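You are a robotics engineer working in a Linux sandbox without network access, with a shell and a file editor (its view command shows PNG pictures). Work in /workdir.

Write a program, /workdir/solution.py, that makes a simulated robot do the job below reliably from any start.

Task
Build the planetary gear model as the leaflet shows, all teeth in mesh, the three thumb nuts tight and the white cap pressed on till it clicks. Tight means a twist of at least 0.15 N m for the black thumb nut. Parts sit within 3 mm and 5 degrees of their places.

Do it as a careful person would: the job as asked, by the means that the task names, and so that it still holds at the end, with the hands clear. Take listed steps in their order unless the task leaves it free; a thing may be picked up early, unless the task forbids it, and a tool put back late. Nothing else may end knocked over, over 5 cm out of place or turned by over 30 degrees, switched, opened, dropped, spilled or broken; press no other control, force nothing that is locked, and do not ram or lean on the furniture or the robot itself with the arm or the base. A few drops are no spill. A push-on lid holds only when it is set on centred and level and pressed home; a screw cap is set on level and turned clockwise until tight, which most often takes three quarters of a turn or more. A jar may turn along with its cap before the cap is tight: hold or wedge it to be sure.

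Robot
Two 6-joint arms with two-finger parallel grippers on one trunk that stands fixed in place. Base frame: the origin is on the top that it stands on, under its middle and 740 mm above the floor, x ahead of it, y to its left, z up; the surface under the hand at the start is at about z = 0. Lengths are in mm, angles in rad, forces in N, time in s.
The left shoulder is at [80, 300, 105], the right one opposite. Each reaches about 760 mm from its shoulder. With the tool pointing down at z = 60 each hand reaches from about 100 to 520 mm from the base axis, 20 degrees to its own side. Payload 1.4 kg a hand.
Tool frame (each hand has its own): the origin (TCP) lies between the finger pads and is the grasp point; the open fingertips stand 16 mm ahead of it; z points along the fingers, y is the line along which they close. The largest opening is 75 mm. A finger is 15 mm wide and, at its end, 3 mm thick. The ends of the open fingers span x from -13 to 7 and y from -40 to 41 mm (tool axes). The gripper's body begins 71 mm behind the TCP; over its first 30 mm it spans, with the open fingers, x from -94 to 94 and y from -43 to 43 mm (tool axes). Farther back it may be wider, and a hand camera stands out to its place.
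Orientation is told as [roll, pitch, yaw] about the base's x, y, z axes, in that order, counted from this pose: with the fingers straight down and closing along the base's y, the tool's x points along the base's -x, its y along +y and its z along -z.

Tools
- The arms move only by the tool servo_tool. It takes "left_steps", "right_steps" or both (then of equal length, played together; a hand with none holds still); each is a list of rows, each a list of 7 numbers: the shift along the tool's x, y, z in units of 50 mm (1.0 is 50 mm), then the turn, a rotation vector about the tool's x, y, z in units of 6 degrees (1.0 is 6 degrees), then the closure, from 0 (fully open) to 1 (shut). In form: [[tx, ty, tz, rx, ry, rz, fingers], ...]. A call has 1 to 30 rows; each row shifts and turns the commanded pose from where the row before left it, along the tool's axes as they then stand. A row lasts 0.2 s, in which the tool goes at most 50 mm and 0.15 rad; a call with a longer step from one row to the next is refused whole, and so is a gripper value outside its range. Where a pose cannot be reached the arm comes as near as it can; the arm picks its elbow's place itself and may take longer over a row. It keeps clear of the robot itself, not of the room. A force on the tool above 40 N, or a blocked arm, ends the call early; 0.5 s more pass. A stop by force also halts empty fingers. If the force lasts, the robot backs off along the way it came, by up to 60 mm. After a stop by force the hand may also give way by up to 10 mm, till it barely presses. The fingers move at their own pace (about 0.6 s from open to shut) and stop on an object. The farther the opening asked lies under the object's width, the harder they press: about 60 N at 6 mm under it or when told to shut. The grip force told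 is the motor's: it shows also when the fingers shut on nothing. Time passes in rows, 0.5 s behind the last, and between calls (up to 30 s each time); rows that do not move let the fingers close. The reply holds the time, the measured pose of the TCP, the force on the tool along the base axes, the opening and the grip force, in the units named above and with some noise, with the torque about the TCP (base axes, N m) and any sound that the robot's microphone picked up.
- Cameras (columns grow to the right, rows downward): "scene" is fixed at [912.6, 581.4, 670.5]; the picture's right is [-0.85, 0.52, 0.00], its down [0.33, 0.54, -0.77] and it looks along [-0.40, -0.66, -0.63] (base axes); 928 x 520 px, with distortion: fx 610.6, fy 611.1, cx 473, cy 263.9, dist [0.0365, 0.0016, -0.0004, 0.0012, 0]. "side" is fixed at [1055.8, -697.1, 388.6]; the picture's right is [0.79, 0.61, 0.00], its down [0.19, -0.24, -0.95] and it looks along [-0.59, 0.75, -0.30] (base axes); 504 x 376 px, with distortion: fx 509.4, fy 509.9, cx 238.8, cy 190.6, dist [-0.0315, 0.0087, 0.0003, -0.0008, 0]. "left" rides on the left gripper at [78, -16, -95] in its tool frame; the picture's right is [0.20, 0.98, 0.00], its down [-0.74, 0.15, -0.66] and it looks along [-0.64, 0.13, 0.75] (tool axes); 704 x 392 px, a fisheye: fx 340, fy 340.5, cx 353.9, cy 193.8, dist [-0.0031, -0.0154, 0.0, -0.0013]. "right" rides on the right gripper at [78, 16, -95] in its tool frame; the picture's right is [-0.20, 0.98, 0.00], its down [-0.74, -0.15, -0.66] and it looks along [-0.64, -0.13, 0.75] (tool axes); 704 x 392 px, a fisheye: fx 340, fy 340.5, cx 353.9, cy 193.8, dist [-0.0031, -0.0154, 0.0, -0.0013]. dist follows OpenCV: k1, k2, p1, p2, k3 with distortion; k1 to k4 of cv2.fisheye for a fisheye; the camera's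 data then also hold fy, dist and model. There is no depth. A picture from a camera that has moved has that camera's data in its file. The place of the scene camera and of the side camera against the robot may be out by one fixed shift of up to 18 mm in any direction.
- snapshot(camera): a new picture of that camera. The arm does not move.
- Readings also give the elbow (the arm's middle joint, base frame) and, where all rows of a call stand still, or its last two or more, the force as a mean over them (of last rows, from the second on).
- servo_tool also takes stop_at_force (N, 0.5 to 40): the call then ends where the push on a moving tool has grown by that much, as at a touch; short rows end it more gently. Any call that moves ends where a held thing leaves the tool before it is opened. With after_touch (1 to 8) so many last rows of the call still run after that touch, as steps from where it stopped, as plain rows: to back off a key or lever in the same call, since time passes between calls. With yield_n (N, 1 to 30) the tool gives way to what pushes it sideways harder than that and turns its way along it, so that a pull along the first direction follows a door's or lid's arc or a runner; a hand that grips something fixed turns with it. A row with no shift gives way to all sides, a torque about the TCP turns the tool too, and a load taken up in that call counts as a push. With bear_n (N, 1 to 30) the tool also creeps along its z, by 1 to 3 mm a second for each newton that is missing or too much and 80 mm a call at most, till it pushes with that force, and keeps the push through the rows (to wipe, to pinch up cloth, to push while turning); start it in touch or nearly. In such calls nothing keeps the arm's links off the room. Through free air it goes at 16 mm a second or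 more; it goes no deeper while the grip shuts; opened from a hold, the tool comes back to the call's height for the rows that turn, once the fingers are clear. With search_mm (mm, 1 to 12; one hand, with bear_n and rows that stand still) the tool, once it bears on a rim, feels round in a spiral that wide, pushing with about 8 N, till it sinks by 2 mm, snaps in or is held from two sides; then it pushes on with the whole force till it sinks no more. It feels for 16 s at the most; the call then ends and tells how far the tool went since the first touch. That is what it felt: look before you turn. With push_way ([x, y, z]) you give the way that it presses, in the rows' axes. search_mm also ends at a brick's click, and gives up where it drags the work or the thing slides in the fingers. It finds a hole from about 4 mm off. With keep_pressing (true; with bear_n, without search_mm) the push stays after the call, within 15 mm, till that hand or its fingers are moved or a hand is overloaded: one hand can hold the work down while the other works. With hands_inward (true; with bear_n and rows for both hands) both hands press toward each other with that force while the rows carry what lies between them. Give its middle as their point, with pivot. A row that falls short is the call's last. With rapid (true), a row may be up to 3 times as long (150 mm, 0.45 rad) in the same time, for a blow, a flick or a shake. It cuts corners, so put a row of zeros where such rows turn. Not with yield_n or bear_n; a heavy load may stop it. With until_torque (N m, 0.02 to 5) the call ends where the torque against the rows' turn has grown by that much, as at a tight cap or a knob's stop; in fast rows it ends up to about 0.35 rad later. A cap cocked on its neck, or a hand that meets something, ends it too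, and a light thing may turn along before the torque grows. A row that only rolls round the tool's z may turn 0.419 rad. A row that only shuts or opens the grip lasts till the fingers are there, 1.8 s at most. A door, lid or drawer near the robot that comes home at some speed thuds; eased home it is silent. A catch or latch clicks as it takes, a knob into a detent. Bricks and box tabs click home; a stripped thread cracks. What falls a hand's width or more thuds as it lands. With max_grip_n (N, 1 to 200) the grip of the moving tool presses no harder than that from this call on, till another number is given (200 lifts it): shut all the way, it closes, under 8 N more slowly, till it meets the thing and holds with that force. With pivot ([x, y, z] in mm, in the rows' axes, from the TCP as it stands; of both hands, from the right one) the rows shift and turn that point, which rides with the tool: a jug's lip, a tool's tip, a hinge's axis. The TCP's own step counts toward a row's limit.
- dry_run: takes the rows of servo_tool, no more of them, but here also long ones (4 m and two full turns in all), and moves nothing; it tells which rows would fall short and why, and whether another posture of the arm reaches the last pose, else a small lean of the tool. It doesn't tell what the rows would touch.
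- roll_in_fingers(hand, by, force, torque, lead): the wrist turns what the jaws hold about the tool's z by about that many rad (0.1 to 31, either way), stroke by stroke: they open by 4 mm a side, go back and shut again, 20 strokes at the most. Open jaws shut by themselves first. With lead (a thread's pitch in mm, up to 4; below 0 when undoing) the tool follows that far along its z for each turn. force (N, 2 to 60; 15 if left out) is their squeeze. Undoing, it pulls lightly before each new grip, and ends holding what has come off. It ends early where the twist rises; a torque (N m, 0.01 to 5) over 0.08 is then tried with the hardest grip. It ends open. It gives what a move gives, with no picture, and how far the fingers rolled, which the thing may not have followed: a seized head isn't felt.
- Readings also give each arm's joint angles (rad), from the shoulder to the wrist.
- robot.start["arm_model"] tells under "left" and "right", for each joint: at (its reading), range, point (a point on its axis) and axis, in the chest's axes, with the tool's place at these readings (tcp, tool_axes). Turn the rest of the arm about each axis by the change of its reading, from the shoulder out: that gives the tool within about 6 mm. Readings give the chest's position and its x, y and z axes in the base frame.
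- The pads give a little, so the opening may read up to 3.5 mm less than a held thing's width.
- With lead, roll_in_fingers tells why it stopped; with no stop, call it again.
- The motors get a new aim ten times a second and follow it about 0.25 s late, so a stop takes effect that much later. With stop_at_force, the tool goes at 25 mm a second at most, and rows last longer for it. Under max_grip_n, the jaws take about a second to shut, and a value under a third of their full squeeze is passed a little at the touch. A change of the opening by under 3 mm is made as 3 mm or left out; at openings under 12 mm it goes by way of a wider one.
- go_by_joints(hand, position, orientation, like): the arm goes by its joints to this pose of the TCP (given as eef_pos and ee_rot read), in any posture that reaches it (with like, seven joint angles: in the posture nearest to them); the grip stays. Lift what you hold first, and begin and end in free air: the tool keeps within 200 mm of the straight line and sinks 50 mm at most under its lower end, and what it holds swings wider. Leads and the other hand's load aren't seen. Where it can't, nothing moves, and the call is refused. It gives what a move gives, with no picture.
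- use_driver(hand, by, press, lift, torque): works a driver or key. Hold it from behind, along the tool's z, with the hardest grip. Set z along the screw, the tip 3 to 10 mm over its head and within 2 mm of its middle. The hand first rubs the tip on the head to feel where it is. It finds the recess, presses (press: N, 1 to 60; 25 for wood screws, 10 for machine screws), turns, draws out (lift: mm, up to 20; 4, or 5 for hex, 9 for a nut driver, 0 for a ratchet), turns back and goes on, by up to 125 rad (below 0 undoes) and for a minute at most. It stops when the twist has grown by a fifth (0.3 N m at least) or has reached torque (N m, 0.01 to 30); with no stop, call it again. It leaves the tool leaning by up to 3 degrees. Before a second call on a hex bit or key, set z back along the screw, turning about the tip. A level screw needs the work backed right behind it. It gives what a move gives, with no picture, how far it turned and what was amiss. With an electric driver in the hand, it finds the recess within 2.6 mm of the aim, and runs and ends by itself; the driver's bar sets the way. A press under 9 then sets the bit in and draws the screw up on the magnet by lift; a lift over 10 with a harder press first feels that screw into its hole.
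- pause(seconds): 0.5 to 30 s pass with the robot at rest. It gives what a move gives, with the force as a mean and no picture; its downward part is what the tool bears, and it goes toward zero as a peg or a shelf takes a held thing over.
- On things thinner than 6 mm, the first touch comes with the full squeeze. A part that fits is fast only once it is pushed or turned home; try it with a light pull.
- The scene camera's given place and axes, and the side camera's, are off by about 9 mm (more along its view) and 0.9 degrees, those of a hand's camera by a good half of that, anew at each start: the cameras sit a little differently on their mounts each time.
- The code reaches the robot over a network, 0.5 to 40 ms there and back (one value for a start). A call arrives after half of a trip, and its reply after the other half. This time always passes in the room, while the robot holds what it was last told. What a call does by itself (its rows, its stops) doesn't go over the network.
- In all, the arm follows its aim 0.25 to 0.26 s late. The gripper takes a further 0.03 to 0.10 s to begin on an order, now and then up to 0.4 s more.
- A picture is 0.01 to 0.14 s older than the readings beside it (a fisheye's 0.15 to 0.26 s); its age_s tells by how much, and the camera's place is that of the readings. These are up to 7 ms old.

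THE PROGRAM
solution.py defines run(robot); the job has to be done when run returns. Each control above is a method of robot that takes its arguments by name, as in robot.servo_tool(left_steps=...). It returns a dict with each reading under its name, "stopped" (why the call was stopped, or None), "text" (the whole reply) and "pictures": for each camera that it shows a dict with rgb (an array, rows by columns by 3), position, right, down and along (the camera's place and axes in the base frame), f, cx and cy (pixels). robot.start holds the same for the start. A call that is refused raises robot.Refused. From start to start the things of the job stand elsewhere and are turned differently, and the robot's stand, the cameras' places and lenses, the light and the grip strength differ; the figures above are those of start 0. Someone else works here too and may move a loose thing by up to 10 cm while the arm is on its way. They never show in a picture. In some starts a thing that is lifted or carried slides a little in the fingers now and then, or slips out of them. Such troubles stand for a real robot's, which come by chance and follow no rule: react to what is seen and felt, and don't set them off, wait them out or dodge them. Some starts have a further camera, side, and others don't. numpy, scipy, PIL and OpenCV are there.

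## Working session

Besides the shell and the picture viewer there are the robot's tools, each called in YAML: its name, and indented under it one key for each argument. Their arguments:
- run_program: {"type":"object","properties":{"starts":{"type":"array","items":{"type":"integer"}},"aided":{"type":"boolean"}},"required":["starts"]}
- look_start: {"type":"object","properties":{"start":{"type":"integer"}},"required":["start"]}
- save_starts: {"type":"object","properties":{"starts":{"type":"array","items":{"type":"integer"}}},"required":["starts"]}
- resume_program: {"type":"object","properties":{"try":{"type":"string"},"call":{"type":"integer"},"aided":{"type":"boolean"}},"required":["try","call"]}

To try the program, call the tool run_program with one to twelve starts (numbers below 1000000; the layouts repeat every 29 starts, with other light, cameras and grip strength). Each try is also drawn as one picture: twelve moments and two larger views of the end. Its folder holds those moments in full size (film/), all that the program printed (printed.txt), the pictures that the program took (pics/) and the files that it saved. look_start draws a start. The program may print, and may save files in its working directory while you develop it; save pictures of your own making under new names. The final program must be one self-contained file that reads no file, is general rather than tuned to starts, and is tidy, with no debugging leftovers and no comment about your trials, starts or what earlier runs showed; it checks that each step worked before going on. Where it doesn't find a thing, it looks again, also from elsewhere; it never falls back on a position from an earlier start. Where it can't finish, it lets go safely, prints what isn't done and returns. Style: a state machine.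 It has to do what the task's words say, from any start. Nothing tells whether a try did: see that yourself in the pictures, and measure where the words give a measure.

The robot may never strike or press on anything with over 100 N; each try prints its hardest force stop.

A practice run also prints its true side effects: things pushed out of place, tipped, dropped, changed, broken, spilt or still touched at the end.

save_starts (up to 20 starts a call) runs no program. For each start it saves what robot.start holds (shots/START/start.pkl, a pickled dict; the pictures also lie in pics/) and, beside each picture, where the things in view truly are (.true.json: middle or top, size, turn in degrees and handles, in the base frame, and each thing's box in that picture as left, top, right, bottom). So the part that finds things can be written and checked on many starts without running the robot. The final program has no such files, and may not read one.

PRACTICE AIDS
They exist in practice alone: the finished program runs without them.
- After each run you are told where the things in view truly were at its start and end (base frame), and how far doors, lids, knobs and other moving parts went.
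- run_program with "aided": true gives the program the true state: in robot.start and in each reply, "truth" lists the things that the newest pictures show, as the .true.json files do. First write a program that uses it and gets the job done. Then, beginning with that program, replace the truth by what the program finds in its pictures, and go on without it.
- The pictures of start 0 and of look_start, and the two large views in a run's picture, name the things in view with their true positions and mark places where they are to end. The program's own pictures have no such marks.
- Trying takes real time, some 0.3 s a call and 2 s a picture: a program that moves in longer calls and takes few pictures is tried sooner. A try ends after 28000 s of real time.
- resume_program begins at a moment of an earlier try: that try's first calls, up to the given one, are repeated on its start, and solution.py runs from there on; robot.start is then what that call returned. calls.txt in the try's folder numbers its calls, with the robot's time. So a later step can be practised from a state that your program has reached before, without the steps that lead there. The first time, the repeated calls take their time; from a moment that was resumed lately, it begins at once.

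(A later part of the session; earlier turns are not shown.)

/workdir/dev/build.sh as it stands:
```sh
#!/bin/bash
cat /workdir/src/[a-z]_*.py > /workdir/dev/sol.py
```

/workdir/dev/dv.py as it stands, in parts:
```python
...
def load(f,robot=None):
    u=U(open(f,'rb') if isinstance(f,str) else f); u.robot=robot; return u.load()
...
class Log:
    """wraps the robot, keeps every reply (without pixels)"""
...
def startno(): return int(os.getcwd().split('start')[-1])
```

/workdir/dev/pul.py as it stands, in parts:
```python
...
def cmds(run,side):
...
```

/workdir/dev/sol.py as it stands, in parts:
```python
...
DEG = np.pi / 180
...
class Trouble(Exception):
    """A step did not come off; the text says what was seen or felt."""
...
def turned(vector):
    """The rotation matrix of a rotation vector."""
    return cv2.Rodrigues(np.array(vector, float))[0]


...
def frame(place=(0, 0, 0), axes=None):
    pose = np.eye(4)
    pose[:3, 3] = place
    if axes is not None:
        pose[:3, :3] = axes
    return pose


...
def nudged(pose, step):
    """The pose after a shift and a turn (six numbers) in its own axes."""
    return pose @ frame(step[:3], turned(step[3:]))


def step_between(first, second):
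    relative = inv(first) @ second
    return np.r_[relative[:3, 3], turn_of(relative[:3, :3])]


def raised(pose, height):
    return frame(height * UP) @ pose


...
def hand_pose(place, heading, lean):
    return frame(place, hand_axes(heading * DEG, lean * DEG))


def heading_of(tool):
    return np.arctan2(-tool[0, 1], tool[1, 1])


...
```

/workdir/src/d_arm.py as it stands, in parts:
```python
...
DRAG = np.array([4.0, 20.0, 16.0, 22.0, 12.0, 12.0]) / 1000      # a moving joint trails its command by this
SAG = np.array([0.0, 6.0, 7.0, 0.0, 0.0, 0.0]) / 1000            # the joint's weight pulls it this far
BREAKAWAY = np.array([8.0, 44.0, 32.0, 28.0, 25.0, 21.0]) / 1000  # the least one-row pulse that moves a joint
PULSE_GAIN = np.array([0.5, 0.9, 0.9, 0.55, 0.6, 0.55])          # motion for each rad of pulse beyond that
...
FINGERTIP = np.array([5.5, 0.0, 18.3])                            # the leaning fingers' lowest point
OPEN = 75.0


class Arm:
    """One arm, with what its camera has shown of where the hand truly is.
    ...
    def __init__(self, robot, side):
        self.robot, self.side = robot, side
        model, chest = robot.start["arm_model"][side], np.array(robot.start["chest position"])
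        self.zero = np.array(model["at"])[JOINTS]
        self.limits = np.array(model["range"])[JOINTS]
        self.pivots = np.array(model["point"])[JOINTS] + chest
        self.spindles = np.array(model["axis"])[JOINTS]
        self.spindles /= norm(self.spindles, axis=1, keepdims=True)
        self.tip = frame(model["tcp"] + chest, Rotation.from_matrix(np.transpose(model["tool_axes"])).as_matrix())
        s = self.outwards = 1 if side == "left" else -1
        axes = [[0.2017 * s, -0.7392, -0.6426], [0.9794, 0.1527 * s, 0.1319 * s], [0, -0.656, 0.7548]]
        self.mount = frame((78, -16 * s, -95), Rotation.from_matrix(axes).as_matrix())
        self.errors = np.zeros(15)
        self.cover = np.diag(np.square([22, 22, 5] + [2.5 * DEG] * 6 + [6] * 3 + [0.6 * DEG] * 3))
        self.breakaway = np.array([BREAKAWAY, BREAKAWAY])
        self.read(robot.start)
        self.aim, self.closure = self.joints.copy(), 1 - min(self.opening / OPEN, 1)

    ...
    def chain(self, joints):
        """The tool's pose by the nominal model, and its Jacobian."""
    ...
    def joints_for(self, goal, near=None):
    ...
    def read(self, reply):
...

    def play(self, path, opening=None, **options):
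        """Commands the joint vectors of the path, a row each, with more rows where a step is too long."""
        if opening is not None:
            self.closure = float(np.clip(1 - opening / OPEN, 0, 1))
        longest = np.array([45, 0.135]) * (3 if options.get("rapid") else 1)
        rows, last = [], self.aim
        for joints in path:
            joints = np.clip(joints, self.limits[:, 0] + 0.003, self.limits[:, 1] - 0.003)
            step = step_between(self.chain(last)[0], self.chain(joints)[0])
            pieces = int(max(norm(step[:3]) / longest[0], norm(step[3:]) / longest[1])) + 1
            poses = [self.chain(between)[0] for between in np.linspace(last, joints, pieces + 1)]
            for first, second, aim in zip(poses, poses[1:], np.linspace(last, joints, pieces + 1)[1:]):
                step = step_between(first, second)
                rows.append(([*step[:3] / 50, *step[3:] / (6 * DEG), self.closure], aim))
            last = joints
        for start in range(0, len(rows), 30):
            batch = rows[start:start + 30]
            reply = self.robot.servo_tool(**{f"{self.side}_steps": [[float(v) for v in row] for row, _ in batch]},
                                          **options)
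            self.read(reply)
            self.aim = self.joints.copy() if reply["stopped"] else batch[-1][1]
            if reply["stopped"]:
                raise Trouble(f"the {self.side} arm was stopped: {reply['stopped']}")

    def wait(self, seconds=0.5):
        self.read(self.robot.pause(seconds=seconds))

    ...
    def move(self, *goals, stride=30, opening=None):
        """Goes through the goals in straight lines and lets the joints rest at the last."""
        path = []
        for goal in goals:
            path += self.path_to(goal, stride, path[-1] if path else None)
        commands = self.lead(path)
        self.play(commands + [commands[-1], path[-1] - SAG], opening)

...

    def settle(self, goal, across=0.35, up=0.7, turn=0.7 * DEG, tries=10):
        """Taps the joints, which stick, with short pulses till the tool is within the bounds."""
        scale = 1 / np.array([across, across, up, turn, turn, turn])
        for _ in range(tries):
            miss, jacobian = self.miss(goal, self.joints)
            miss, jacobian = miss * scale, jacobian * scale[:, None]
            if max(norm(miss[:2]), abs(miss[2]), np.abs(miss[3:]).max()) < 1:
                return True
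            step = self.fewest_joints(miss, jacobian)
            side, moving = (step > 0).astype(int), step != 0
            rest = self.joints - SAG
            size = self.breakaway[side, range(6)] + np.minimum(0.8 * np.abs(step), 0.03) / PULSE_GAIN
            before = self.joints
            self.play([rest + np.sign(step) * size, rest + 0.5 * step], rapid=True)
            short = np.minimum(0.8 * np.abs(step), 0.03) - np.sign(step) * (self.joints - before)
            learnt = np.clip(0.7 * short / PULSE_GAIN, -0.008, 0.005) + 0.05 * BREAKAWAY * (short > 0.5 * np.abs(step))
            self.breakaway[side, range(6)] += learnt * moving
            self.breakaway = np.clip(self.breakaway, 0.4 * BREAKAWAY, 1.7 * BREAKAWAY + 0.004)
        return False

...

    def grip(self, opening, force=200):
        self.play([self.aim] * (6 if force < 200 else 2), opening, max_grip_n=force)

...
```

```bash
cd /workdir; python - <<'EOF'
import re
p='src/d_arm.py'; s=open(p).read()
a=s.index('    def play(self'); b=s.index('    def wait(self')
s=s[:a]+'''    def play(self, path, opening=None, **options):
        """Commands the joint vectors of the path, a row each, with more rows where a step is too long."""
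        if opening is not None:
            self.closure = float(np.clip(1 - opening / OPEN, 0, 1))
        longest = np.array([45, 0.135]) * (3 if options.get("rapid") else 1)
        aims = [self.aim]
        for joints in np.clip(path, self.limits[:, 0] + 0.003, self.limits[:, 1] - 0.003):
            step = step_between(self.chain(aims[-1])[0], self.chain(joints)[0])
            pieces = int(max(norm(step[:3]) / longest[0], norm(step[3:]) / longest[1])) + 1
            aims += list(np.linspace(aims[-1], joints, pieces + 1)[1:])
        for start in range(1, len(aims), 30):
            rows = []
            for self.aim in aims[start:start + 30]:
                step = np.round(step_between(self.command, self.chain(self.aim)[0]) / GRAIN) * GRAIN
                self.command = nudged(self.command, step)
                rows.append([*(step / ROW_UNITS).tolist(), self.closure])
            reply = self.robot.servo_tool(**{f"{self.side}_steps": rows}, **options)
            self.read(reply)
            if reply["stopped"]:
                self.aim, self.command = self.joints, self.chain(self.joints)[0]
                raise Trouble(f"the {self.side} arm was stopped: {reply['stopped']}")

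'''+s[b:]
s=s.replace("self.aim, self.closure = self.joints.copy(), 1 - min(self.opening / OPEN, 1)","self.aim, self.command = self.joints, self.chain(self.joints)[0]\n        self.closure = 1 - min(self.opening / OPEN, 1)")
s=s.replace("OPEN = 75.0\n","OPEN = 75.0\nROW_UNITS = np.repeat([50, 6 * DEG], 3)\nGRAIN = np.repeat([0.1, 0.001], 3)                                # rows count in whole steps of this size\n")
a=s.index('    def settle(self'); b=s.index('    def grip(self')
s=s[:a]+'''    def miss_below(self, goal, point):
        """The miss and the Jacobian of a point of the tool, as they would be after a drop by the shoulder alone."""
        miss, jacobian = self.miss(goal, self.joints)
        shift, drop = np.eye(6), np.eye(6)
        shift[:3, 3:] = np.cross(goal[:3, :3] @ point, np.eye(3))
        shoulder = shift @ jacobian[:, 1]
        drop[:, 2] = -shoulder / shoulder[2]
        drop[2, 2] = 1
        return drop @ shift @ miss, drop @ shift @ jacobian

    def settle(self, goal, across, heights, tilt=1.2 * DEG, yaw=1.2 * DEG, point=(0, 0, 0), tries=12):
        """Taps the joints, which stick, with short pulses till the point hovers between the heights over the goal."""
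        scale = 1 / np.array([across, across, np.ptp(heights) / 2, tilt, tilt, yaw])
        for _ in range(tries):
            miss, jacobian = self.miss_below(goal, point)
            miss[2] += np.mean(heights)
            miss, jacobian = miss * scale, jacobian * scale[:, None]
            if max(norm(miss[:2]), abs(miss[2]), np.abs(miss[3:]).max()) < 1:
                return True
            self.tap(self.fewest_joints(miss, jacobian))
        return False

    def tap(self, step):
        """Moves the joints by about the step, and learns how hard each has to be tapped."""
        side, before = (step > 0).astype(int), self.joints
        wanted = np.minimum(0.85 * np.abs(step), 0.03)
        size = self.breakaway[side, range(6)] + wanted / PULSE_GAIN
        self.play([before - SAG + np.sign(step) * size, before - SAG + 0.5 * step], rapid=True)
        short = wanted - np.sign(step) * (self.joints - before)
        learnt = np.clip(0.5 * short / PULSE_GAIN, -0.005, 0.004) + 0.05 * BREAKAWAY * (short > 0.6 * wanted)
        self.breakaway[side, range(6)] += learnt * (step != 0)
        self.breakaway = np.clip(self.breakaway, 0.5 * BREAKAWAY, 1.6 * BREAKAWAY + 0.004)

    @staticmethod
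    def fewest_joints(miss, jacobian):
        """A step that leaves little of the miss, sparing those joints that jump the most."""
        moving = np.ones(6, bool)

        def solved(which):
            step = np.zeros(6)
            step[which] = np.linalg.lstsq(jacobian[:, which], miss, rcond=None)[0]
            return step

        for joint in (2, 1, 0, 3, 4, 5):
            fewer = moving & (np.arange(6) != joint)
            if fewer.any() and np.abs(miss - jacobian @ solved(fewer)).max() < (0.8 if joint < 3 else 0.5):
                moving = fewer
        return solved(moving)

'''+s[b:]
s=s.replace("SAG = np.array([0.0, 6.0, 7.0,","SAG = np.array([0.0, 5.0, 5.0,")
s=s.replace("BREAKAWAY = np.array([8.0, 44.0, 32.0, 28.0, 25.0, 21.0])","BREAKAWAY = np.array([13.0, 52.0, 38.0, 30.0, 28.0, 21.0])")
open(p,'w').write(s)
EOF
dev/build.sh
cat > solution.py <<'EOF'
import sys; sys.path.insert(0,'/workdir/dev')
from dv import *
I=lambda v:' '.join('%3.0f'%(x*1000) for x in v)
def run(robot):
    r=Log(robot); rng=np.random.default_rng(startno()); pt=np.array([3,0,18.])
    def settle(a,T):
        n=r.n; ok=a.settle(T,.35,(1,4.5),point=pt,tries=14); return r.n-n if ok else 99
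    for side in('left','right'):
        a=Arm(r,side); s=a.outwards
        G=hand_pose((560,s*420,55),s*14,28); a.move(hand_pose((480,s*400,130),s*15,20),raised(G,30))
        for k in range(12):
            T=frame(rng.normal(0,8,3)*(1,1,.3))@G
            a.move(frame((*rng.normal(0,10,2),45))@T); a.move(raised(T,20),raised(T,5),stride=5)
            m0=a.miss(raised(T,5),a.joints)[0][:3]; e0=a.joints-a.joints_for(raised(T,5)); n1=settle(a,T)
            T=frame(rng.normal(0,.7,3))@T; n2=settle(a,T)
            q=a.joints.copy(); rest=q-SAG; e=np.eye(6)[1]; gap=a.miss_below(T,pt)[0][2]
            a.play([rest+e*x for x in np.linspace(.025,.034-(gap-2)/480,4)]+[rest+e*(.034-(gap-2)/480)]); d=a.joints-q; m=a.miss_below(T,pt)[0]
            print(side[0],m0.round(1),I(e0),'|',n1,n2,'desc',I(d),'gap %.1f -> %.1f lat %.1f'%(-gap,-m[2],norm(m[:2])),(m[3:]/DEG).round(1))
        print('  brk',I(a.breakaway[0]),'|',I(a.breakaway[1]))
        a.move(hand_pose((400,s*350,130),0,0))
    print(' '*1500)
EOF
```

```text
(no output)
```

run_program:
  starts: [2,7]

```text
start 2: the program ran to its end; ended at 388 s after 328 calls; force stops 0; side effects: none; picture: runs/018_start2/film.png
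truly, at the start (base frame, mm): sealed bearing middle [555.0, 125.0, 13.0], turned 90.0 degrees; sealed bearing middle [555.0, -240.0, 13.0], turned 90.0 degrees; sealed bearing middle [555.0, -300.0, 13.0], turned 90.0 degrees; sealed bearing middle [555.0, -360.0, 13.0], turned 90.0 degrees; sun gear middle [375.0, 135.0, 39.0], turned 90.0 degrees; planet gear middle [370.0, -170.0, 18.0], turned 90.0 degrees; planet gear middle [455.0, -170.0, 18.0], turned 90.0 degrees; planet gear middle [540.0, -170.0, 18.0], turned 90.0 degrees; ring gear middle [415.0, -312.0, 19.0], turned 90.0 degrees; planet carrier middle [394.0, 275.0, 20.0], turned 90.0 degrees; hand wheel middle [470.0, 140.0, 16.0], turned 90.0 degrees; black thumb nut middle [555.0, 195.0, 16.0], turned 90.0 degrees; black thumb nut middle [555.0, 255.0, 16.0], turned 90.0 degrees; black thumb nut middle [555.0, 315.0, 16.0], turned 90.0 degrees; shaft cap middle [495.0, 235.0, 16.0], turned 90.0 degrees; gear model base middle [460.0, -20.0, 34.0], turned 90.0 degrees
truly, at the end (base frame, mm): sealed bearing middle [555.0, 125.0, 13.0], turned 90.0 degrees; sealed bearing middle [555.0, -240.0, 13.0], turned 90.0 degrees; sealed bearing middle [555.0, -300.0, 13.0], turned 90.0 degrees; sealed bearing middle [555.0, -360.0, 13.0], turned 90.0 degrees; sun gear middle [375.0, 135.0, 39.0], turned 90.0 degrees; planet gear middle [370.0, -170.0, 18.0], turned 90.0 degrees; planet gear middle [455.0, -170.0, 18.0], turned 90.0 degrees; planet gear middle [540.0, -170.0, 18.0], turned 90.0 degrees; ring gear middle [415.0, -312.0, 19.0], turned 90.0 degrees; planet carrier middle [394.0, 275.0, 20.0], turned 90.0 degrees; hand wheel middle [470.0, 140.0, 16.0], turned 90.0 degrees; black thumb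 nut middle [555.0, 195.0, 16.0], turned 90.0 degrees; black thumb nut middle [555.0, 255.0, 16.0], turned 90.0 degrees; black thumb nut middle [555.0, 315.0, 16.0], turned 90.0 degrees; shaft cap middle [495.0, 235.0, 16.0], turned 90.0 degrees; gear model base middle [460.0, -20.0, 34.0], turned 90.0 degrees
   2.6]   4   5   1  -2   6   3 | 3 6 desc   1  12  -4   3  -0   0 gap 3.0 -> -1.7 lat 0.5 [ 0.5 -0.9  0.1]
r [-0.7  3.3 -9.1]  -5 -16  -3  -1   1  -3 | 4 0 desc  -0   7  -0   2   0  -0 gap 3.4 -> -0.2 lat 0.3 [-0.9 -0.5 -0.1]
r [-1.2 -0.9  1.3]  -1   7  -8   3  -8   1 | 1 4 desc  -1   2  -1   2  -0   0 gap 3.6 -> 2.6 lat 0.5 [-0.3 -0.5 -0.1]
r [-2.1 -2.7 -8. ]   7 -16   1  -4   3   5 | 5 3 desc  -0   7  -1   1   0  -0 gap 2.0 -> -1.0 lat 0.1 [ 0.  -0.5 -0.3]
r [-1.6 -1.4 -8.8]   5 -14  -7   4   4   3 | 13 0 desc  -0  11  -4   4   0  -0 gap 3.4 -> -1.1 lat 0.3 [ 0.2 -0.7  0.1]
r [-1.8 -2.  -8.5]   4 -15  -4   1  -2   2 | 6 99 desc   1   7  -2   2   0  -0 gap 3.2 -> -0.0 lat 1.2 [-0.4 -0.6 -0.2]
r [-1.1 -1.4 -0. ]   4   2  -2  -1   1  -0 | 5 4 desc   1  15  -5   5   1  -0 gap 4.0 -> -1.9 lat 0.3 [ 0.8 -1.   0.2]
r [-2.6 -0.3 -8.2]   3 -14  -3  -5   5   3 | 6 99 desc  -1   8  -3   3  -0   0 gap 3.0 -> -0.2 lat 0.6 [-0.2 -0.8  0. ]
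  brk  21  53  38  23  34  23 |  15  56  38  37  31  22

start 7: the program ran to its end; ended at 327 s after 270 calls; force stops 0; side effects: none; picture: runs/018_start7/film.png
truly, at the start (base frame, mm): sealed bearing middle [555.0, 125.0, 13.0], turned 90.0 degrees; sealed bearing middle [555.0, -240.0, 13.0], turned 90.0 degrees; sealed bearing middle [555.0, -300.0, 13.0], turned 90.0 degrees; sealed bearing middle [555.0, -360.0, 13.0], turned 90.0 degrees; sun gear middle [375.0, 135.0, 39.0], turned 90.0 degrees; planet gear middle [370.0, -170.0, 18.0], turned 90.0 degrees; planet gear middle [455.0, -170.0, 18.0], turned 90.0 degrees; planet gear middle [540.0, -170.0, 18.0], turned 90.0 degrees; ring gear middle [415.0, -312.0, 19.0], turned 90.0 degrees; planet carrier middle [394.0, 275.0, 20.0], turned 90.0 degrees; hand wheel middle [470.0, 140.0, 16.0], turned 90.0 degrees; black thumb nut middle [555.0, 195.0, 16.0], turned 90.0 degrees; black thumb nut middle [555.0, 255.0, 16.0], turned 90.0 degrees; black thumb nut middle [555.0, 315.0, 16.0], turned 90.0 degrees; shaft cap middle [495.0, 235.0, 16.0], turned 90.0 degrees; gear model base middle [460.0, -20.0, 34.0], turned 90.0 degrees
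truly, at the end (base frame, mm): sealed bearing middle [555.0, 125.0, 13.0], turned 90.0 degrees; sealed bearing middle [555.0, -240.0, 13.0], turned 90.0 degrees; sealed bearing middle [555.0, -300.0, 13.0], turned 90.0 degrees; sealed bearing middle [555.0, -360.0, 13.0], turned 90.0 degrees; sun gear middle [375.0, 135.0, 39.0], turned 90.0 degrees; planet gear middle [370.0, -170.0, 18.0], turned 90.0 degrees; planet gear middle [455.0, -170.0, 18.0], turned 90.0 degrees; planet gear middle [540.0, -170.0, 18.0], turned 90.0 degrees; ring gear middle [415.0, -312.0, 19.0], turned 90.0 degrees; planet carrier middle [394.0, 275.0, 20.0], turned 90.0 degrees; hand wheel middle [470.0, 140.0, 16.0], turned 90.0 degrees; black thumb nut middle [555.0, 195.0, 16.0], turned 90.0 degrees; black thumb nut middle [555.0, 255.0, 16.0], turned 90.0 degrees; black thumb nut middle [555.0, 315.0, 16.0], turned 90.0 degrees; shaft cap middle [495.0, 235.0, 16.0], turned 90.0 degrees; gear model base middle [460.0, -20.0, 34.0], turned 90.0 degrees

r [-0.5 -0.3  3.4]  -1  10  -4   1  -5  -1 | 6 3 desc  -1   6   2  -1   0  -0 gap 1.9 -> -1.6 lat 0.7 [-0.4 -0.7  0. ]
r [-2.1 -1.  -9.4]   3 -11 -14   9   3   5 | 2 3 desc   0   4   2  -2   2   0 gap 2.4 -> -0.0 lat 0.3 [-0.2 -0.9 -0. ]
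r [-2.1 -0.9 -9.1]   4 -11 -14   8   7   7 | 2 11 desc   1   7   4  -3   0  -0 gap 4.0 -> -0.4 lat 0.5 [-0.2 -0.8 -0.1]
r [0.3 0.9 5.7]  -4  10   4  -6  -7  -4 | 8 7 desc   0   5   1  -2  -0   0 gap 1.7 -> -1.0 lat 0.1 [-0.3 -0.5 -0.1]
r [-1.   1.7 -9.1]  -3 -14  -8   5  -3  -7 | 5 1 desc  -0   6   1  -1   0  -0 gap 3.2 -> 0.0 lat 0.1 [-0.2 -0.6 -0. ]
r [0.9 0.1 5.8]  -1   8   7  -6  -3  -2 | 7 5 desc  -2   7  -0  -1   0  -0 gap 3.2 -> -0.1 lat 1.1 [ 0.1 -0.4 -0.4]
r [0.6 1.3 1.8]  -2   0   7  -6   1  -6 | 3 2 desc  -0   4   0  -1   0   2 gap 3.7 -> 1.4 lat 0.5 [-0.3 -0.2 -0.1]
r [-0.3 -0.4  4.2]   0   6   6  -9  -1   2 | 3 1 desc   0  17   4  -2  -0   0 gap 3.9 -> -5.4 lat 0.5 [ 0.2 -0.  -0.2]
  brk  12  54  38  17  25  25 |  18  60  38  39  34  27
```

```bash
cd /workdir; for s in 2 7; do grep -v '^ *$' runs/018_start$s/printed.txt | cut -c1-160; done
```

```text
l [-2.2 -0.6 -9. ]  -3 -13  -9   2  -7   3 | 3 2 desc   0  22  -3   3  -0   0 gap 3.3 -> -6.7 lat 0.1 [ 0.8 -0.4  0.4]
l [-1.2 -0.1 -4.3]  -2  -6  -4   0  -7   2 | 7 3 desc  -1  10  -1   2  -1  -0 gap 3.1 -> -1.4 lat 0.2 [ 0.8 -0.4  0.1]
l [-1.  -2.5 -8.3]  -8 -14  -5   0 -12  -2 | 4 0 desc   1   3  -1   1   0  -0 gap 1.5 -> -0.0 lat 0.6 [ 0.8 -0.3  0.2]
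l [-1.9  1.5 -6.8]   4 -13  -1  -3   2   4 | 6 1 desc   0   4  -1   1  -0   0 gap 2.3 -> 0.4 lat 0.2 [-0.8 -0.9 -0.3]
l [ 1.1 -1.9  1.9]  -2  -0   7  -5   8   1 | 7 5 desc  -0  18  -2   1   0  -0 gap 3.7 -> -5.2 lat 0.1 [ 0.9 -0.1  0.4]
l [-1.8  4.  -8.4]   6 -14  -5   5  -7   3 | 11 1 desc  -1   1   1  -0   0  -0 gap 2.1 -> 1.1 lat 0.2 [-0.5 -0.5 -0. ]
l [-0.2 -1.7 -8.5]  -2 -19   3  -3   4  -2 | 9 8 desc   1   2  -0   1   0  -2 gap 2.0 -> 1.0 lat 0.4 [ 0.4 -0.   0.6]
l [-0.3 -0.9 -6.9]  -4 -18  10  -9 -10  -3 | 4 1 desc  -0   2   0   0  -0   0 gap 3.1 -> 1.7 lat 0.4 [ 1. -0.  0.]
l [-0.4 -1.3 -8.6]  -4 -21   6  -6  -7  -2 | 6 6 desc  -0   2   0   0   0  -0 gap 1.7 -> 0.6 lat 0.1 [ 0.2 -0.2  0.1]
l [-1.5  0.6 -8.3]   5 -16  -1  -2  10   1 | 5 7 desc  -0   3  -0   0   0  -0 gap 1.5 -> -0.0 lat 0.5 [-0.3 -0.3 -0. ]
l [-1.3  3.3 -5.8]   5 -14   5  -5  -4   6 | 4 2 desc   1   2   0   0  -0   0 gap 2.2 -> 1.2 lat 0.2 [ 0.4 -0.3 -0.2]
l [-1.2 -2.4 -8.7]  -6 -16  -1  -4  -6  -1 | 12 1 desc  -0   5  -0   1   0  -0 gap 2.7 -> 0.1 lat 0.4 [ 0.  -0.7 -0.3]
  brk  22  51  38  21  31  20 |  17  60  38  35  35  19
r [-1.7  1.3 -8. ]  -3 -12  -6   0  -3   3 | 3 1 desc  -0  14  -3   3   0  -0 gap 3.7 -> -2.6 lat 0.2 [-0.7 -0.6 -0.1]
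r [-0.4 -1.  -6.2]   4 -11  -3   4   5  -1 | 6 12 desc  -1  17  -7   6  -0   0 gap 3.8 -> -3.0 lat 0.5 [ 0.1 -1.   0.1]
r [-0.6  3.5 -3.9]  -5  -6  -3  -3   3  -1 | 4 9 desc   0   5  -0   2  -0   0 gap 2.6 -> 0.2 lat 0.3 [-0.1 -0.5  0.1]
r [-1.4 -3.8  1.4]   6   4  -2  -0  -5   2 | 12 2 desc   0   7  -2   3  -0   2 gap 2.0 -> -0.9 lat 0.3 [ 0.1 -0.8  0.2]
r [-0.2 -1.   2.6]   4   5   1  -2   6   3 | 3 6 desc   1  12  -4   3  -0   0 gap 3.0 -> -1.7 lat 0.5 [ 0.5 -0.9  0.1]
r [-0.7  3.3 -9.1]  -5 -16  -3  -1   1  -3 | 4 0 desc  -0   7  -0   2   0  -0 gap 3.4 -> -0.2 lat 0.3 [-0.9 -0.5 -0.1]
r [-1.2 -0.9  1.3]  -1   7  -8   3  -8   1 | 1 4 desc  -1   2  -1   2  -0   0 gap 3.6 -> 2.6 lat 0.5 [-0.3 -0.5 -0.1]
r [-2.1 -2.7 -8. ]   7 -16   1  -4   3   5 | 5 3 desc  -0   7  -1   1   0  -0 gap 2.0 -> -1.0 lat 0.1 [ 0.  -0.5 -0.3]
r [-1.6 -1.4 -8.8]   5 -14  -7   4   4   3 | 13 0 desc  -0  11  -4   4   0  -0 gap 3.4 -> -1.1 lat 0.3 [ 0.2 -0.7  0.1]
r [-1.8 -2.  -8.5]   4 -15  -4   1  -2   2 | 6 99 desc   1   7  -2   2   0  -0 gap 3.2 -> -0.0 lat 1.2 [-0.4 -0.6 -0.2]
r [-1.1 -1.4 -0. ]   4   2  -2  -1   1  -0 | 5 4 desc   1  15  -5   5   1  -0 gap 4.0 -> -1.9 lat 0.3 [ 0.8 -1.   0.2]
r [-2.6 -0.3 -8.2]   3 -14  -3  -5   5   3 | 6 99 desc  -1   8  -3   3  -0   0 gap 3.0 -> -0.2 lat 0.6 [-0.2 -0.8  0. ]
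  brk  21  53  38  23  34  23 |  15  56  38  37  31  22
l [-2.5  1.9 -7.7]   4  -8 -13   6  -2   3 | 11 1 desc  -0  11  -3   3  -2  -0 gap 2.8 -> -2.1 lat 0.5 [ 0.2 -0.9 -0. ]
l [ 0.2 -1.2  2. ]  -3   6  -3   2  -3  -6 | 9 1 desc  -0  16  -2   2   0  -0 gap 2.6 -> -4.7 lat 0.4 [ 0.5 -0.7  0.3]
l [-1.4  1.6 -7.6]   4 -10 -10   9  -0  -0 | 7 2 desc  -0  12  -3   3   0  -0 gap 2.0 -> -2.9 lat 0.3 [ 0.3 -0.8  0.1]
l [-1.2  0.1 -8.6]  -0 -13  -8   6  -4  -2 | 4 1 desc  -2  13  -2   2  -2   0 gap 4.2 -> -1.7 lat 0.6 [ 0.4 -0.7  0. ]
l [-0.5 -1.1 -7.1]  -3 -14  -2   1  -4  -3 | 7 1 desc   2   7  -2   2   3  -0 gap 1.4 -> -1.6 lat 0.8 [ 0.5 -0.4  0.2]
l [ 0.1 -1.  -3.1]  -4  -7   2  -1  -4   4 | 4 2 desc  -0  11  -2   1  -2  -0 gap 2.7 -> -2.5 lat 0.2 [-0.2 -0.7 -0.2]
l [-0.7 -3.2 -7.9]  -3  -9 -13   8   9  -3 | 7 0 desc   0   7  -2   3  -0   0 gap 3.3 -> -0.1 lat 0.6 [ 0.2 -0.8  0.1]
l [-1.2 -1.4 -7.9]  -5 -12  -6   2 -10  -3 | 3 0 desc  -0  15  -3   2   0  -0 gap 4.4 -> -2.4 lat 0.2 [ 0.8 -0.4  0.2]
l [-0.7  1.6  1.4]   3   7  -7   5   1  -0 | 3 2 desc  -1   6  -0   2   0  -0 gap 1.9 -> -1.2 lat 0.8 [ 0.4 -0.9 -0.1]
l [-1.7  1.9  0.1]   3   8 -13   7  -2   6 | 13 1 desc  -0  10  -1   2   0  -2 gap 2.2 -> -2.6 lat 0.1 [ 0.3 -0.9  0.1]
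l [-0.2  0.  -4. ]  -1  -7  -3   3  -3   3 | 2 1 desc   0  12  -1   1  -0   0 gap 4.1 -> -1.7 lat 0.4 [ 0.4 -0.6 -0. ]
l [-0.3  1.8  1.5]   4   4  -1   1   1   2 | 2 1 desc   1  11  -2   1  -0   0 gap 3.5 -> -1.4 lat 0.5 [-0.7 -0.6 -0.2]
  brk  16  50  38  27  36  20 |  19  57  38  37  33  22
r [-1.1  1.6 -8.7]  -4 -13  -8   5  -4  -4 | 4 5 desc   0   5   1  -2  -0   0 gap 2.4 -> -0.3 lat 0.1 [-0.5 -0.5  0. ]
r [-0.2  0.2  3.5]  -0  11  -7   4   0   2 | 0 8 desc   0  10   1  -2  -0   0 gap 3.4 -> -2.1 lat 0.2 [-0.5 -0.5  0.3]
r [-0.4  1.2 -9.7]  -3 -20   0   0  -4   1 | 3 9 desc   0  10   1  -2   1  -0 gap 4.1 -> -1.2 lat 0.3 [-0.5 -0.4 -0. ]
r [-1.6  1.1 -9.6]  -2 -13 -12   6  -4  -3 | 5 6 desc   0   7   1  -1   0  -0 gap 2.5 -> -1.2 lat 0.4 [-0.6 -0.5 -0.1]
r [-0.5 -0.3  3.4]  -1  10  -4   1  -5  -1 | 6 3 desc  -1   6   2  -1   0  -0 gap 1.9 -> -1.6 lat 0.7 [-0.4 -0.7  0. ]
r [-2.1 -1.  -9.4]   3 -11 -14   9   3   5 | 2 3 desc   0   4   2  -2   2   0 gap 2.4 -> -0.0 lat 0.3 [-0.2 -0.9 -0. ]
r [-2.1 -0.9 -9.1]   4 -11 -14   8   7   7 | 2 11 desc   1   7   4  -3   0  -0 gap 4.0 -> -0.4 lat 0.5 [-0.2 -0.8 -0.1]
r [0.3 0.9 5.7]  -4  10   4  -6  -7  -4 | 8 7 desc   0   5   1  -2  -0   0 gap 1.7 -> -1.0 lat 0.1 [-0.3 -0.5 -0.1]
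r [-1.   1.7 -9.1]  -3 -14  -8   5  -3  -7 | 5 1 desc  -0   6   1  -1   0  -0 gap 3.2 -> 0.0 lat 0.1 [-0.2 -0.6 -0. ]
r [0.9 0.1 5.8]  -1   8   7  -6  -3  -2 | 7 5 desc  -2   7  -0  -1   0  -0 gap 3.2 -> -0.1 lat 1.1 [ 0.1 -0.4 -0.4]
r [0.6 1.3 1.8]  -2   0   7  -6   1  -6 | 3 2 desc  -0   4   0  -1   0   2 gap 3.7 -> 1.4 lat 0.5 [-0.3 -0.2 -0.1]
r [-0.3 -0.4  4.2]   0   6   6  -9  -1   2 | 3 1 desc   0  17   4  -2  -0   0 gap 3.9 -> -5.4 lat 0.5 [ 0.2 -0.  -0.2]
  brk  12  54  38  17  25  25 |  18  60  38  39  34  27
```

```bash
cd /workdir/dev; cat > seq.py <<'EOF'
from pul import *
I=lambda v:' '.join('%4.0f'%(x*1000) if abs(x)>.0004 else '   .' for x in v)
run,side,lo,hi=sys.argv[1],sys.argv[2],int(sys.argv[3]),int(sys.argv[4])
class R: start=pickle.load(open('/workdir/shots/%d/start.pkl'%(int(run.split('start')[-1])%29),'rb'))
a=Arm(R,side)
for n,name,kw,q0,c0,C,q,o in cmds('/workdir/runs/'+run,side):
    if not lo<=n<=hi or not len(C): continue
    T=a.chain(q)[0]; T0=a.chain(q0)[0]; h=heading_of(T); d=turned(-h*UP)@(T[:3,3]-T0[:3,3])
    if len(C)==2 and kw.get('rapid'): print(n,'P',I(np.where(np.abs(C[0]-q0+SAG)>.004,C[0]-q0+SAG,0)),'| want',I(np.where(np.abs(C[0]-q0+SAG)>.004,2*(C[1]-q0+SAG),0)),'| moved',I(q-q0),'|',d.round(1))
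    else: print(n,'M',len(C))
EOF
python seq.py 018_start2 right 262 328
```

```text
262 P    .    .    .   35   40  -21 | want    .    .    .    1    6   -1 | moved    .   -0    .    4    5    . | [-1.  -1.  -0.1]
263 P    .    .    .  -32  -33  -22 | want    .    .    .   -3   -1    . | moved    1   -1    2   -7    .   -2 | [1.2 0.5 0.2]
264 P  -31    .    .   32  -69  -21 | want   -9    .    .    2  -24   -2 | moved   -5   -1    1    .  -16    . | [-0.1  0.2  0.1]
265 P    .    .    .   34   39   24 | want    .    .    .   -1    4    . | moved    2    1   -2    3    4    2 | [-0.3  0.3  0. ]
266 P    .    .    .  -24   39  -23 | want    .    .    .    .    6   -1 | moved    1    1   -2    2    5    . | [ 0.  -0.4  0.2]
267 P  -30    .    .  -27  -62  -28 | want   -7    .    .    1  -17   -4 | moved   -4   -1    2   -3  -14   -2 | [0.3 0.2 0.1]
268 P    .   58    .   33   39  -25 | want    .    2    .   -1    4   -1 | moved    .   -1    2   -1    5    . | [-0.3 -0.8 -0.3]
269 M 5
270 M 4
271 M 12
272 P    .   78    .   34   50  -26 | want    .   21    .    0   14   -1 | moved    2   17   -1    1   11   -4 | [-0.6 -1.1 -8.1]
273 P    .   64    .   33   41   27 | want    .    5    .   -1    6    3 | moved    1    3   -3    2    6    4 | [ 0.1 -0.3 -0.5]
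274 P    .   65    .   33   36  -23 | want    .    4    .    1    3    1 | moved    .    1    .    .    2    . | [-0.1 -0.2 -0.6]
275 P    .   67    .   32   37   21 | want    .    2    .   -1    2   -1 | moved   -1   10    2    .    2    . | [-1.  -1.2 -5.7]
276 P    .  -63    .  -26  -44  -24 | want    .   -8    .   -2   -4   -1 | moved    .  -12    .   -4   -4   -4 | [1.6 0.4 6.3]
277 P    .   64    .   37  -38   28 | want    .    4    .    3    .    4 | moved    .    9   -4    7   -1    5 | [-1.1  0.4 -3.7]
278 P    .  -57    .   33  -39  -21 | want    .   -4    .    2   -2   -1 | moved   -1   -4   -0    5    .    . | [-0.7 -0.4  1.9]
279 P    .    .    .  -24  -44  -23 | want    .    .    .   -2   -4   -1 | moved   -1   -2    4   -2   -7   -3 | [-0.5  0.7 -0.2]
280 P    .    .    .  -26   34   23 | want    .    .    .   -5    1    2 | moved    .   -1    2   -2    .    2 | [ 0.1 -0.1  0.2]
281 P    .    .    .  -27   36  -20 | want    .    .    .   -3    1   -0 | moved    1    1   -2   -3    2    . | [1.2 0.3 0.2]
282 P    .    .    .   29   37   19 | want    .    .    .    3    3   -1 | moved    1    1   -2    1    3    . | [0.2 0.1 0.2]
283 P    .    .    .   32   36   22 | want    .    .    .    4    4    2 | moved    1    1   -1    1    3    1 | [0.1 0.1 0. ]
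284 P    .    .    .   34   36  -21 | want    .    .    .    4    2   -1 | moved    .    .   -1    5    2    . | [-1.1 -0.3 -0.3]
285 P  -30    .    .  -23  -59  -25 | want   -6    .    .    .  -16   -2 | moved   -4   -2    4   -4  -12   -3 | [-0.2 -0.2 -0.1]
286 P    .    .    .  -22   35   24 | want    .    .    .   -3    3    3 | moved    .    1   -2   -3    2    3 | [ 1.3 -0.1  0.3]
287 P    .    .    .   33   32  -23 | want    .    .    .    4    1   -1 | moved    .   -1    1    .    2   -1 | [-0.3 -0.6  0.1]
288 P    .    .    .   36  -42  -21 | want    .    .    .    1   -4    . | moved   -1   -1    1    3   -6   -2 | [-1.   0.4 -0.2]
289 P    .    .    .  -21   30   21 | want    .    .    .   -2    .    2 | moved   -1    .   -1   -3    .    3 | [ 1.  -0.4  0.5]
290 P    .    .    .   32  -38  -22 | want    .    .    .    3   -4   -2 | moved   -2    .    .    .   -3    . | [-0.  -0.3 -0. ]
291 P    .    .    .   36  -40  -26 | want    .    .    .    2   -5   -2 | moved    1    2   -2    1   -4   -3 | [ 0.3  1.  -0.2]
292 M 5
293 M 5
294 M 11
295 P    .   61    .   34   43   20 | want    .    6    .    2    8    1 | moved    1    3   -0    1    7    2 | [-0.1 -0.6 -1.3]
296 P    .    .    .   33   37  -21 | want    .    .    .   -1    5   -1 | moved    1    0   -1    1    2   -2 | [ 0.1 -0.1  0.1]
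297 P    .    .    .   35   38   20 | want    .    .    .    .    4    1 | moved    .    .   -1    3    5    2 | [-0.5 -0.8  0. ]
298 P    .    .    .  -19  -34  -19 | want    .    .    .    .   -0    . | moved    2   -1    2   -2    .   -2 | [-0.1  1.  -0.1]
299 P    .    .    .  -19   37   21 | want    .    .    .   -2    6    3 | moved   -1    .   -0   -2    2    2 | [ 0.6 -0.8  0.1]
300 P    .    .    .   35   37  -18 | want    .    .    .    3    4    . | moved   -1    .    .    .    3   -2 | [ 0.  -0.9  0.2]
301 P    .    .    .   39  -36   18 | want    .    .    .    4   -2    2 | moved    .    .    .    2   -1    . | [-0.3  0.  -0. ]
302 P    .    .    .   38  -37   20 | want    .    .    .   -1    .    2 | moved    1   -1    2    2   -2    . | [-0.9  0.8 -0.5]
303 P    .    .    .  -19   38   23 | want    .    .    .   -1    4    2 | moved   -1    0   -2   -1    2    . | [ 0.7 -0.8  0.4]
304 M 5
305 M 5
306 M 10
307 P    .   77    .   45   39  -19 | want    .   21    .    7    4   -1 | moved    1   21   -5    5    1    . | [-0.6  0.5 -8.7]
308 P    .    .    .   43   46  -21 | want    .    .    .    4    6   -2 | moved    1   -2    3   14    7   -2 | [-3.8 -0.7 -1. ]
309 P    .   58    .  -34   41   24 | want    .    3    .  -11    5    2 | moved    0    2    .   -9    4    4 | [ 1.9 -0.2 -0.4]
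310 P    .    .    .  -21   36  -22 | want    .    .    .   -3    1   -2 | moved    .    .   -1    1    3    . | [ 0.  -0.5  0.2]
311 P    .    .    .  -25  -38  -26 | want    .    .    .   -3   -3   -2 | moved    .    .    .   -5   -1    . | [1.  0.1 0.3]
312 P    .    .    .   33  -37  -29 | want    .    .    .    2   -1   -2 | moved    .    .    1    .   -2   -5 | [-0.1  0.1 -0. ]
313 P  -31    .    .   44  -59   20 | want   -6    .    .    9  -16    0 | moved   -6    .    .    2  -12    1 | [-0.3 -0.8 -0.1]
314 P    .    .    .   48  -41  -23 | want    .    .    .    5   -3    . | moved    .    .   -1    5   -2   -1 | [-1.   0.1 -0.3]
315 P    .    .    .   41  -40   20 | want    .    .    .    2   -1    . | moved    1    .    .    7   -2    . | [-1.5  0.6 -0.3]
316 P    .    .    .  -27   36   21 | want    .    .    .   -5    1    1 | moved   -1    .    1   -6    2    . | [ 1.1 -0.8  0.2]
317 P    .    .    .   34  -41   22 | want    .    .    .   -1   -3    1 | moved   -1   -1    1    3   -3    . | [-0.9 -0.2 -0. ]
318 P    .    .    .  -23  -42  -22 | want    .    .    .   -5   -3   -1 | moved   -1   -1    1   -1   -2   -2 | [-0.1 -0.3 -0.1]
319 P    .    .    .  -27  -45   25 | want    .    .    .   -4   -5    1 | moved    .    .   -1   -1   -9    . | [0.3 1.4 0.1]
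320 P    .    .    .  -29   37   26 | want    .    .    .   -2    4    2 | moved    .    .    .    .    .    . | [ 0.  -0.1  0. ]
321 P    .    .    .  -31   40   29 | want    .    .    .   -2    4    2 | moved    2    1   -1   -5    4    5 | [1.5 0.8 0.5]
322 P    .    .    .   39   42  -25 | want    .    .    .    5    6   -2 | moved    .   -1    1    6    5   -2 | [-1.5 -1.  -0.4]
323 P    .    .    .  -29   36  -22 | want    .    .    .   -4    .   -0 | moved   -1    .   -1   -5    2    . | [ 1.3 -0.8  0.4]
324 P    .    .    .   34  -41  -25 | want    .    .    .    3   -4   -2 | moved   -1    .   -1    1   -6   -3 | [-0.1  0.6  0. ]
325 P    .    .    .   33  -33   25 | want    .    .    .    4   -1    0 | moved    1    .    .    .    .    3 | [ 0.   0.7 -0.1]
326 P    .    .    .   37   38  -23 | want    .    .    .    4    4   -1 | moved    2    .    .    .    6    . | [-0.  0.  0.]
327 M 5
328 M 9
```

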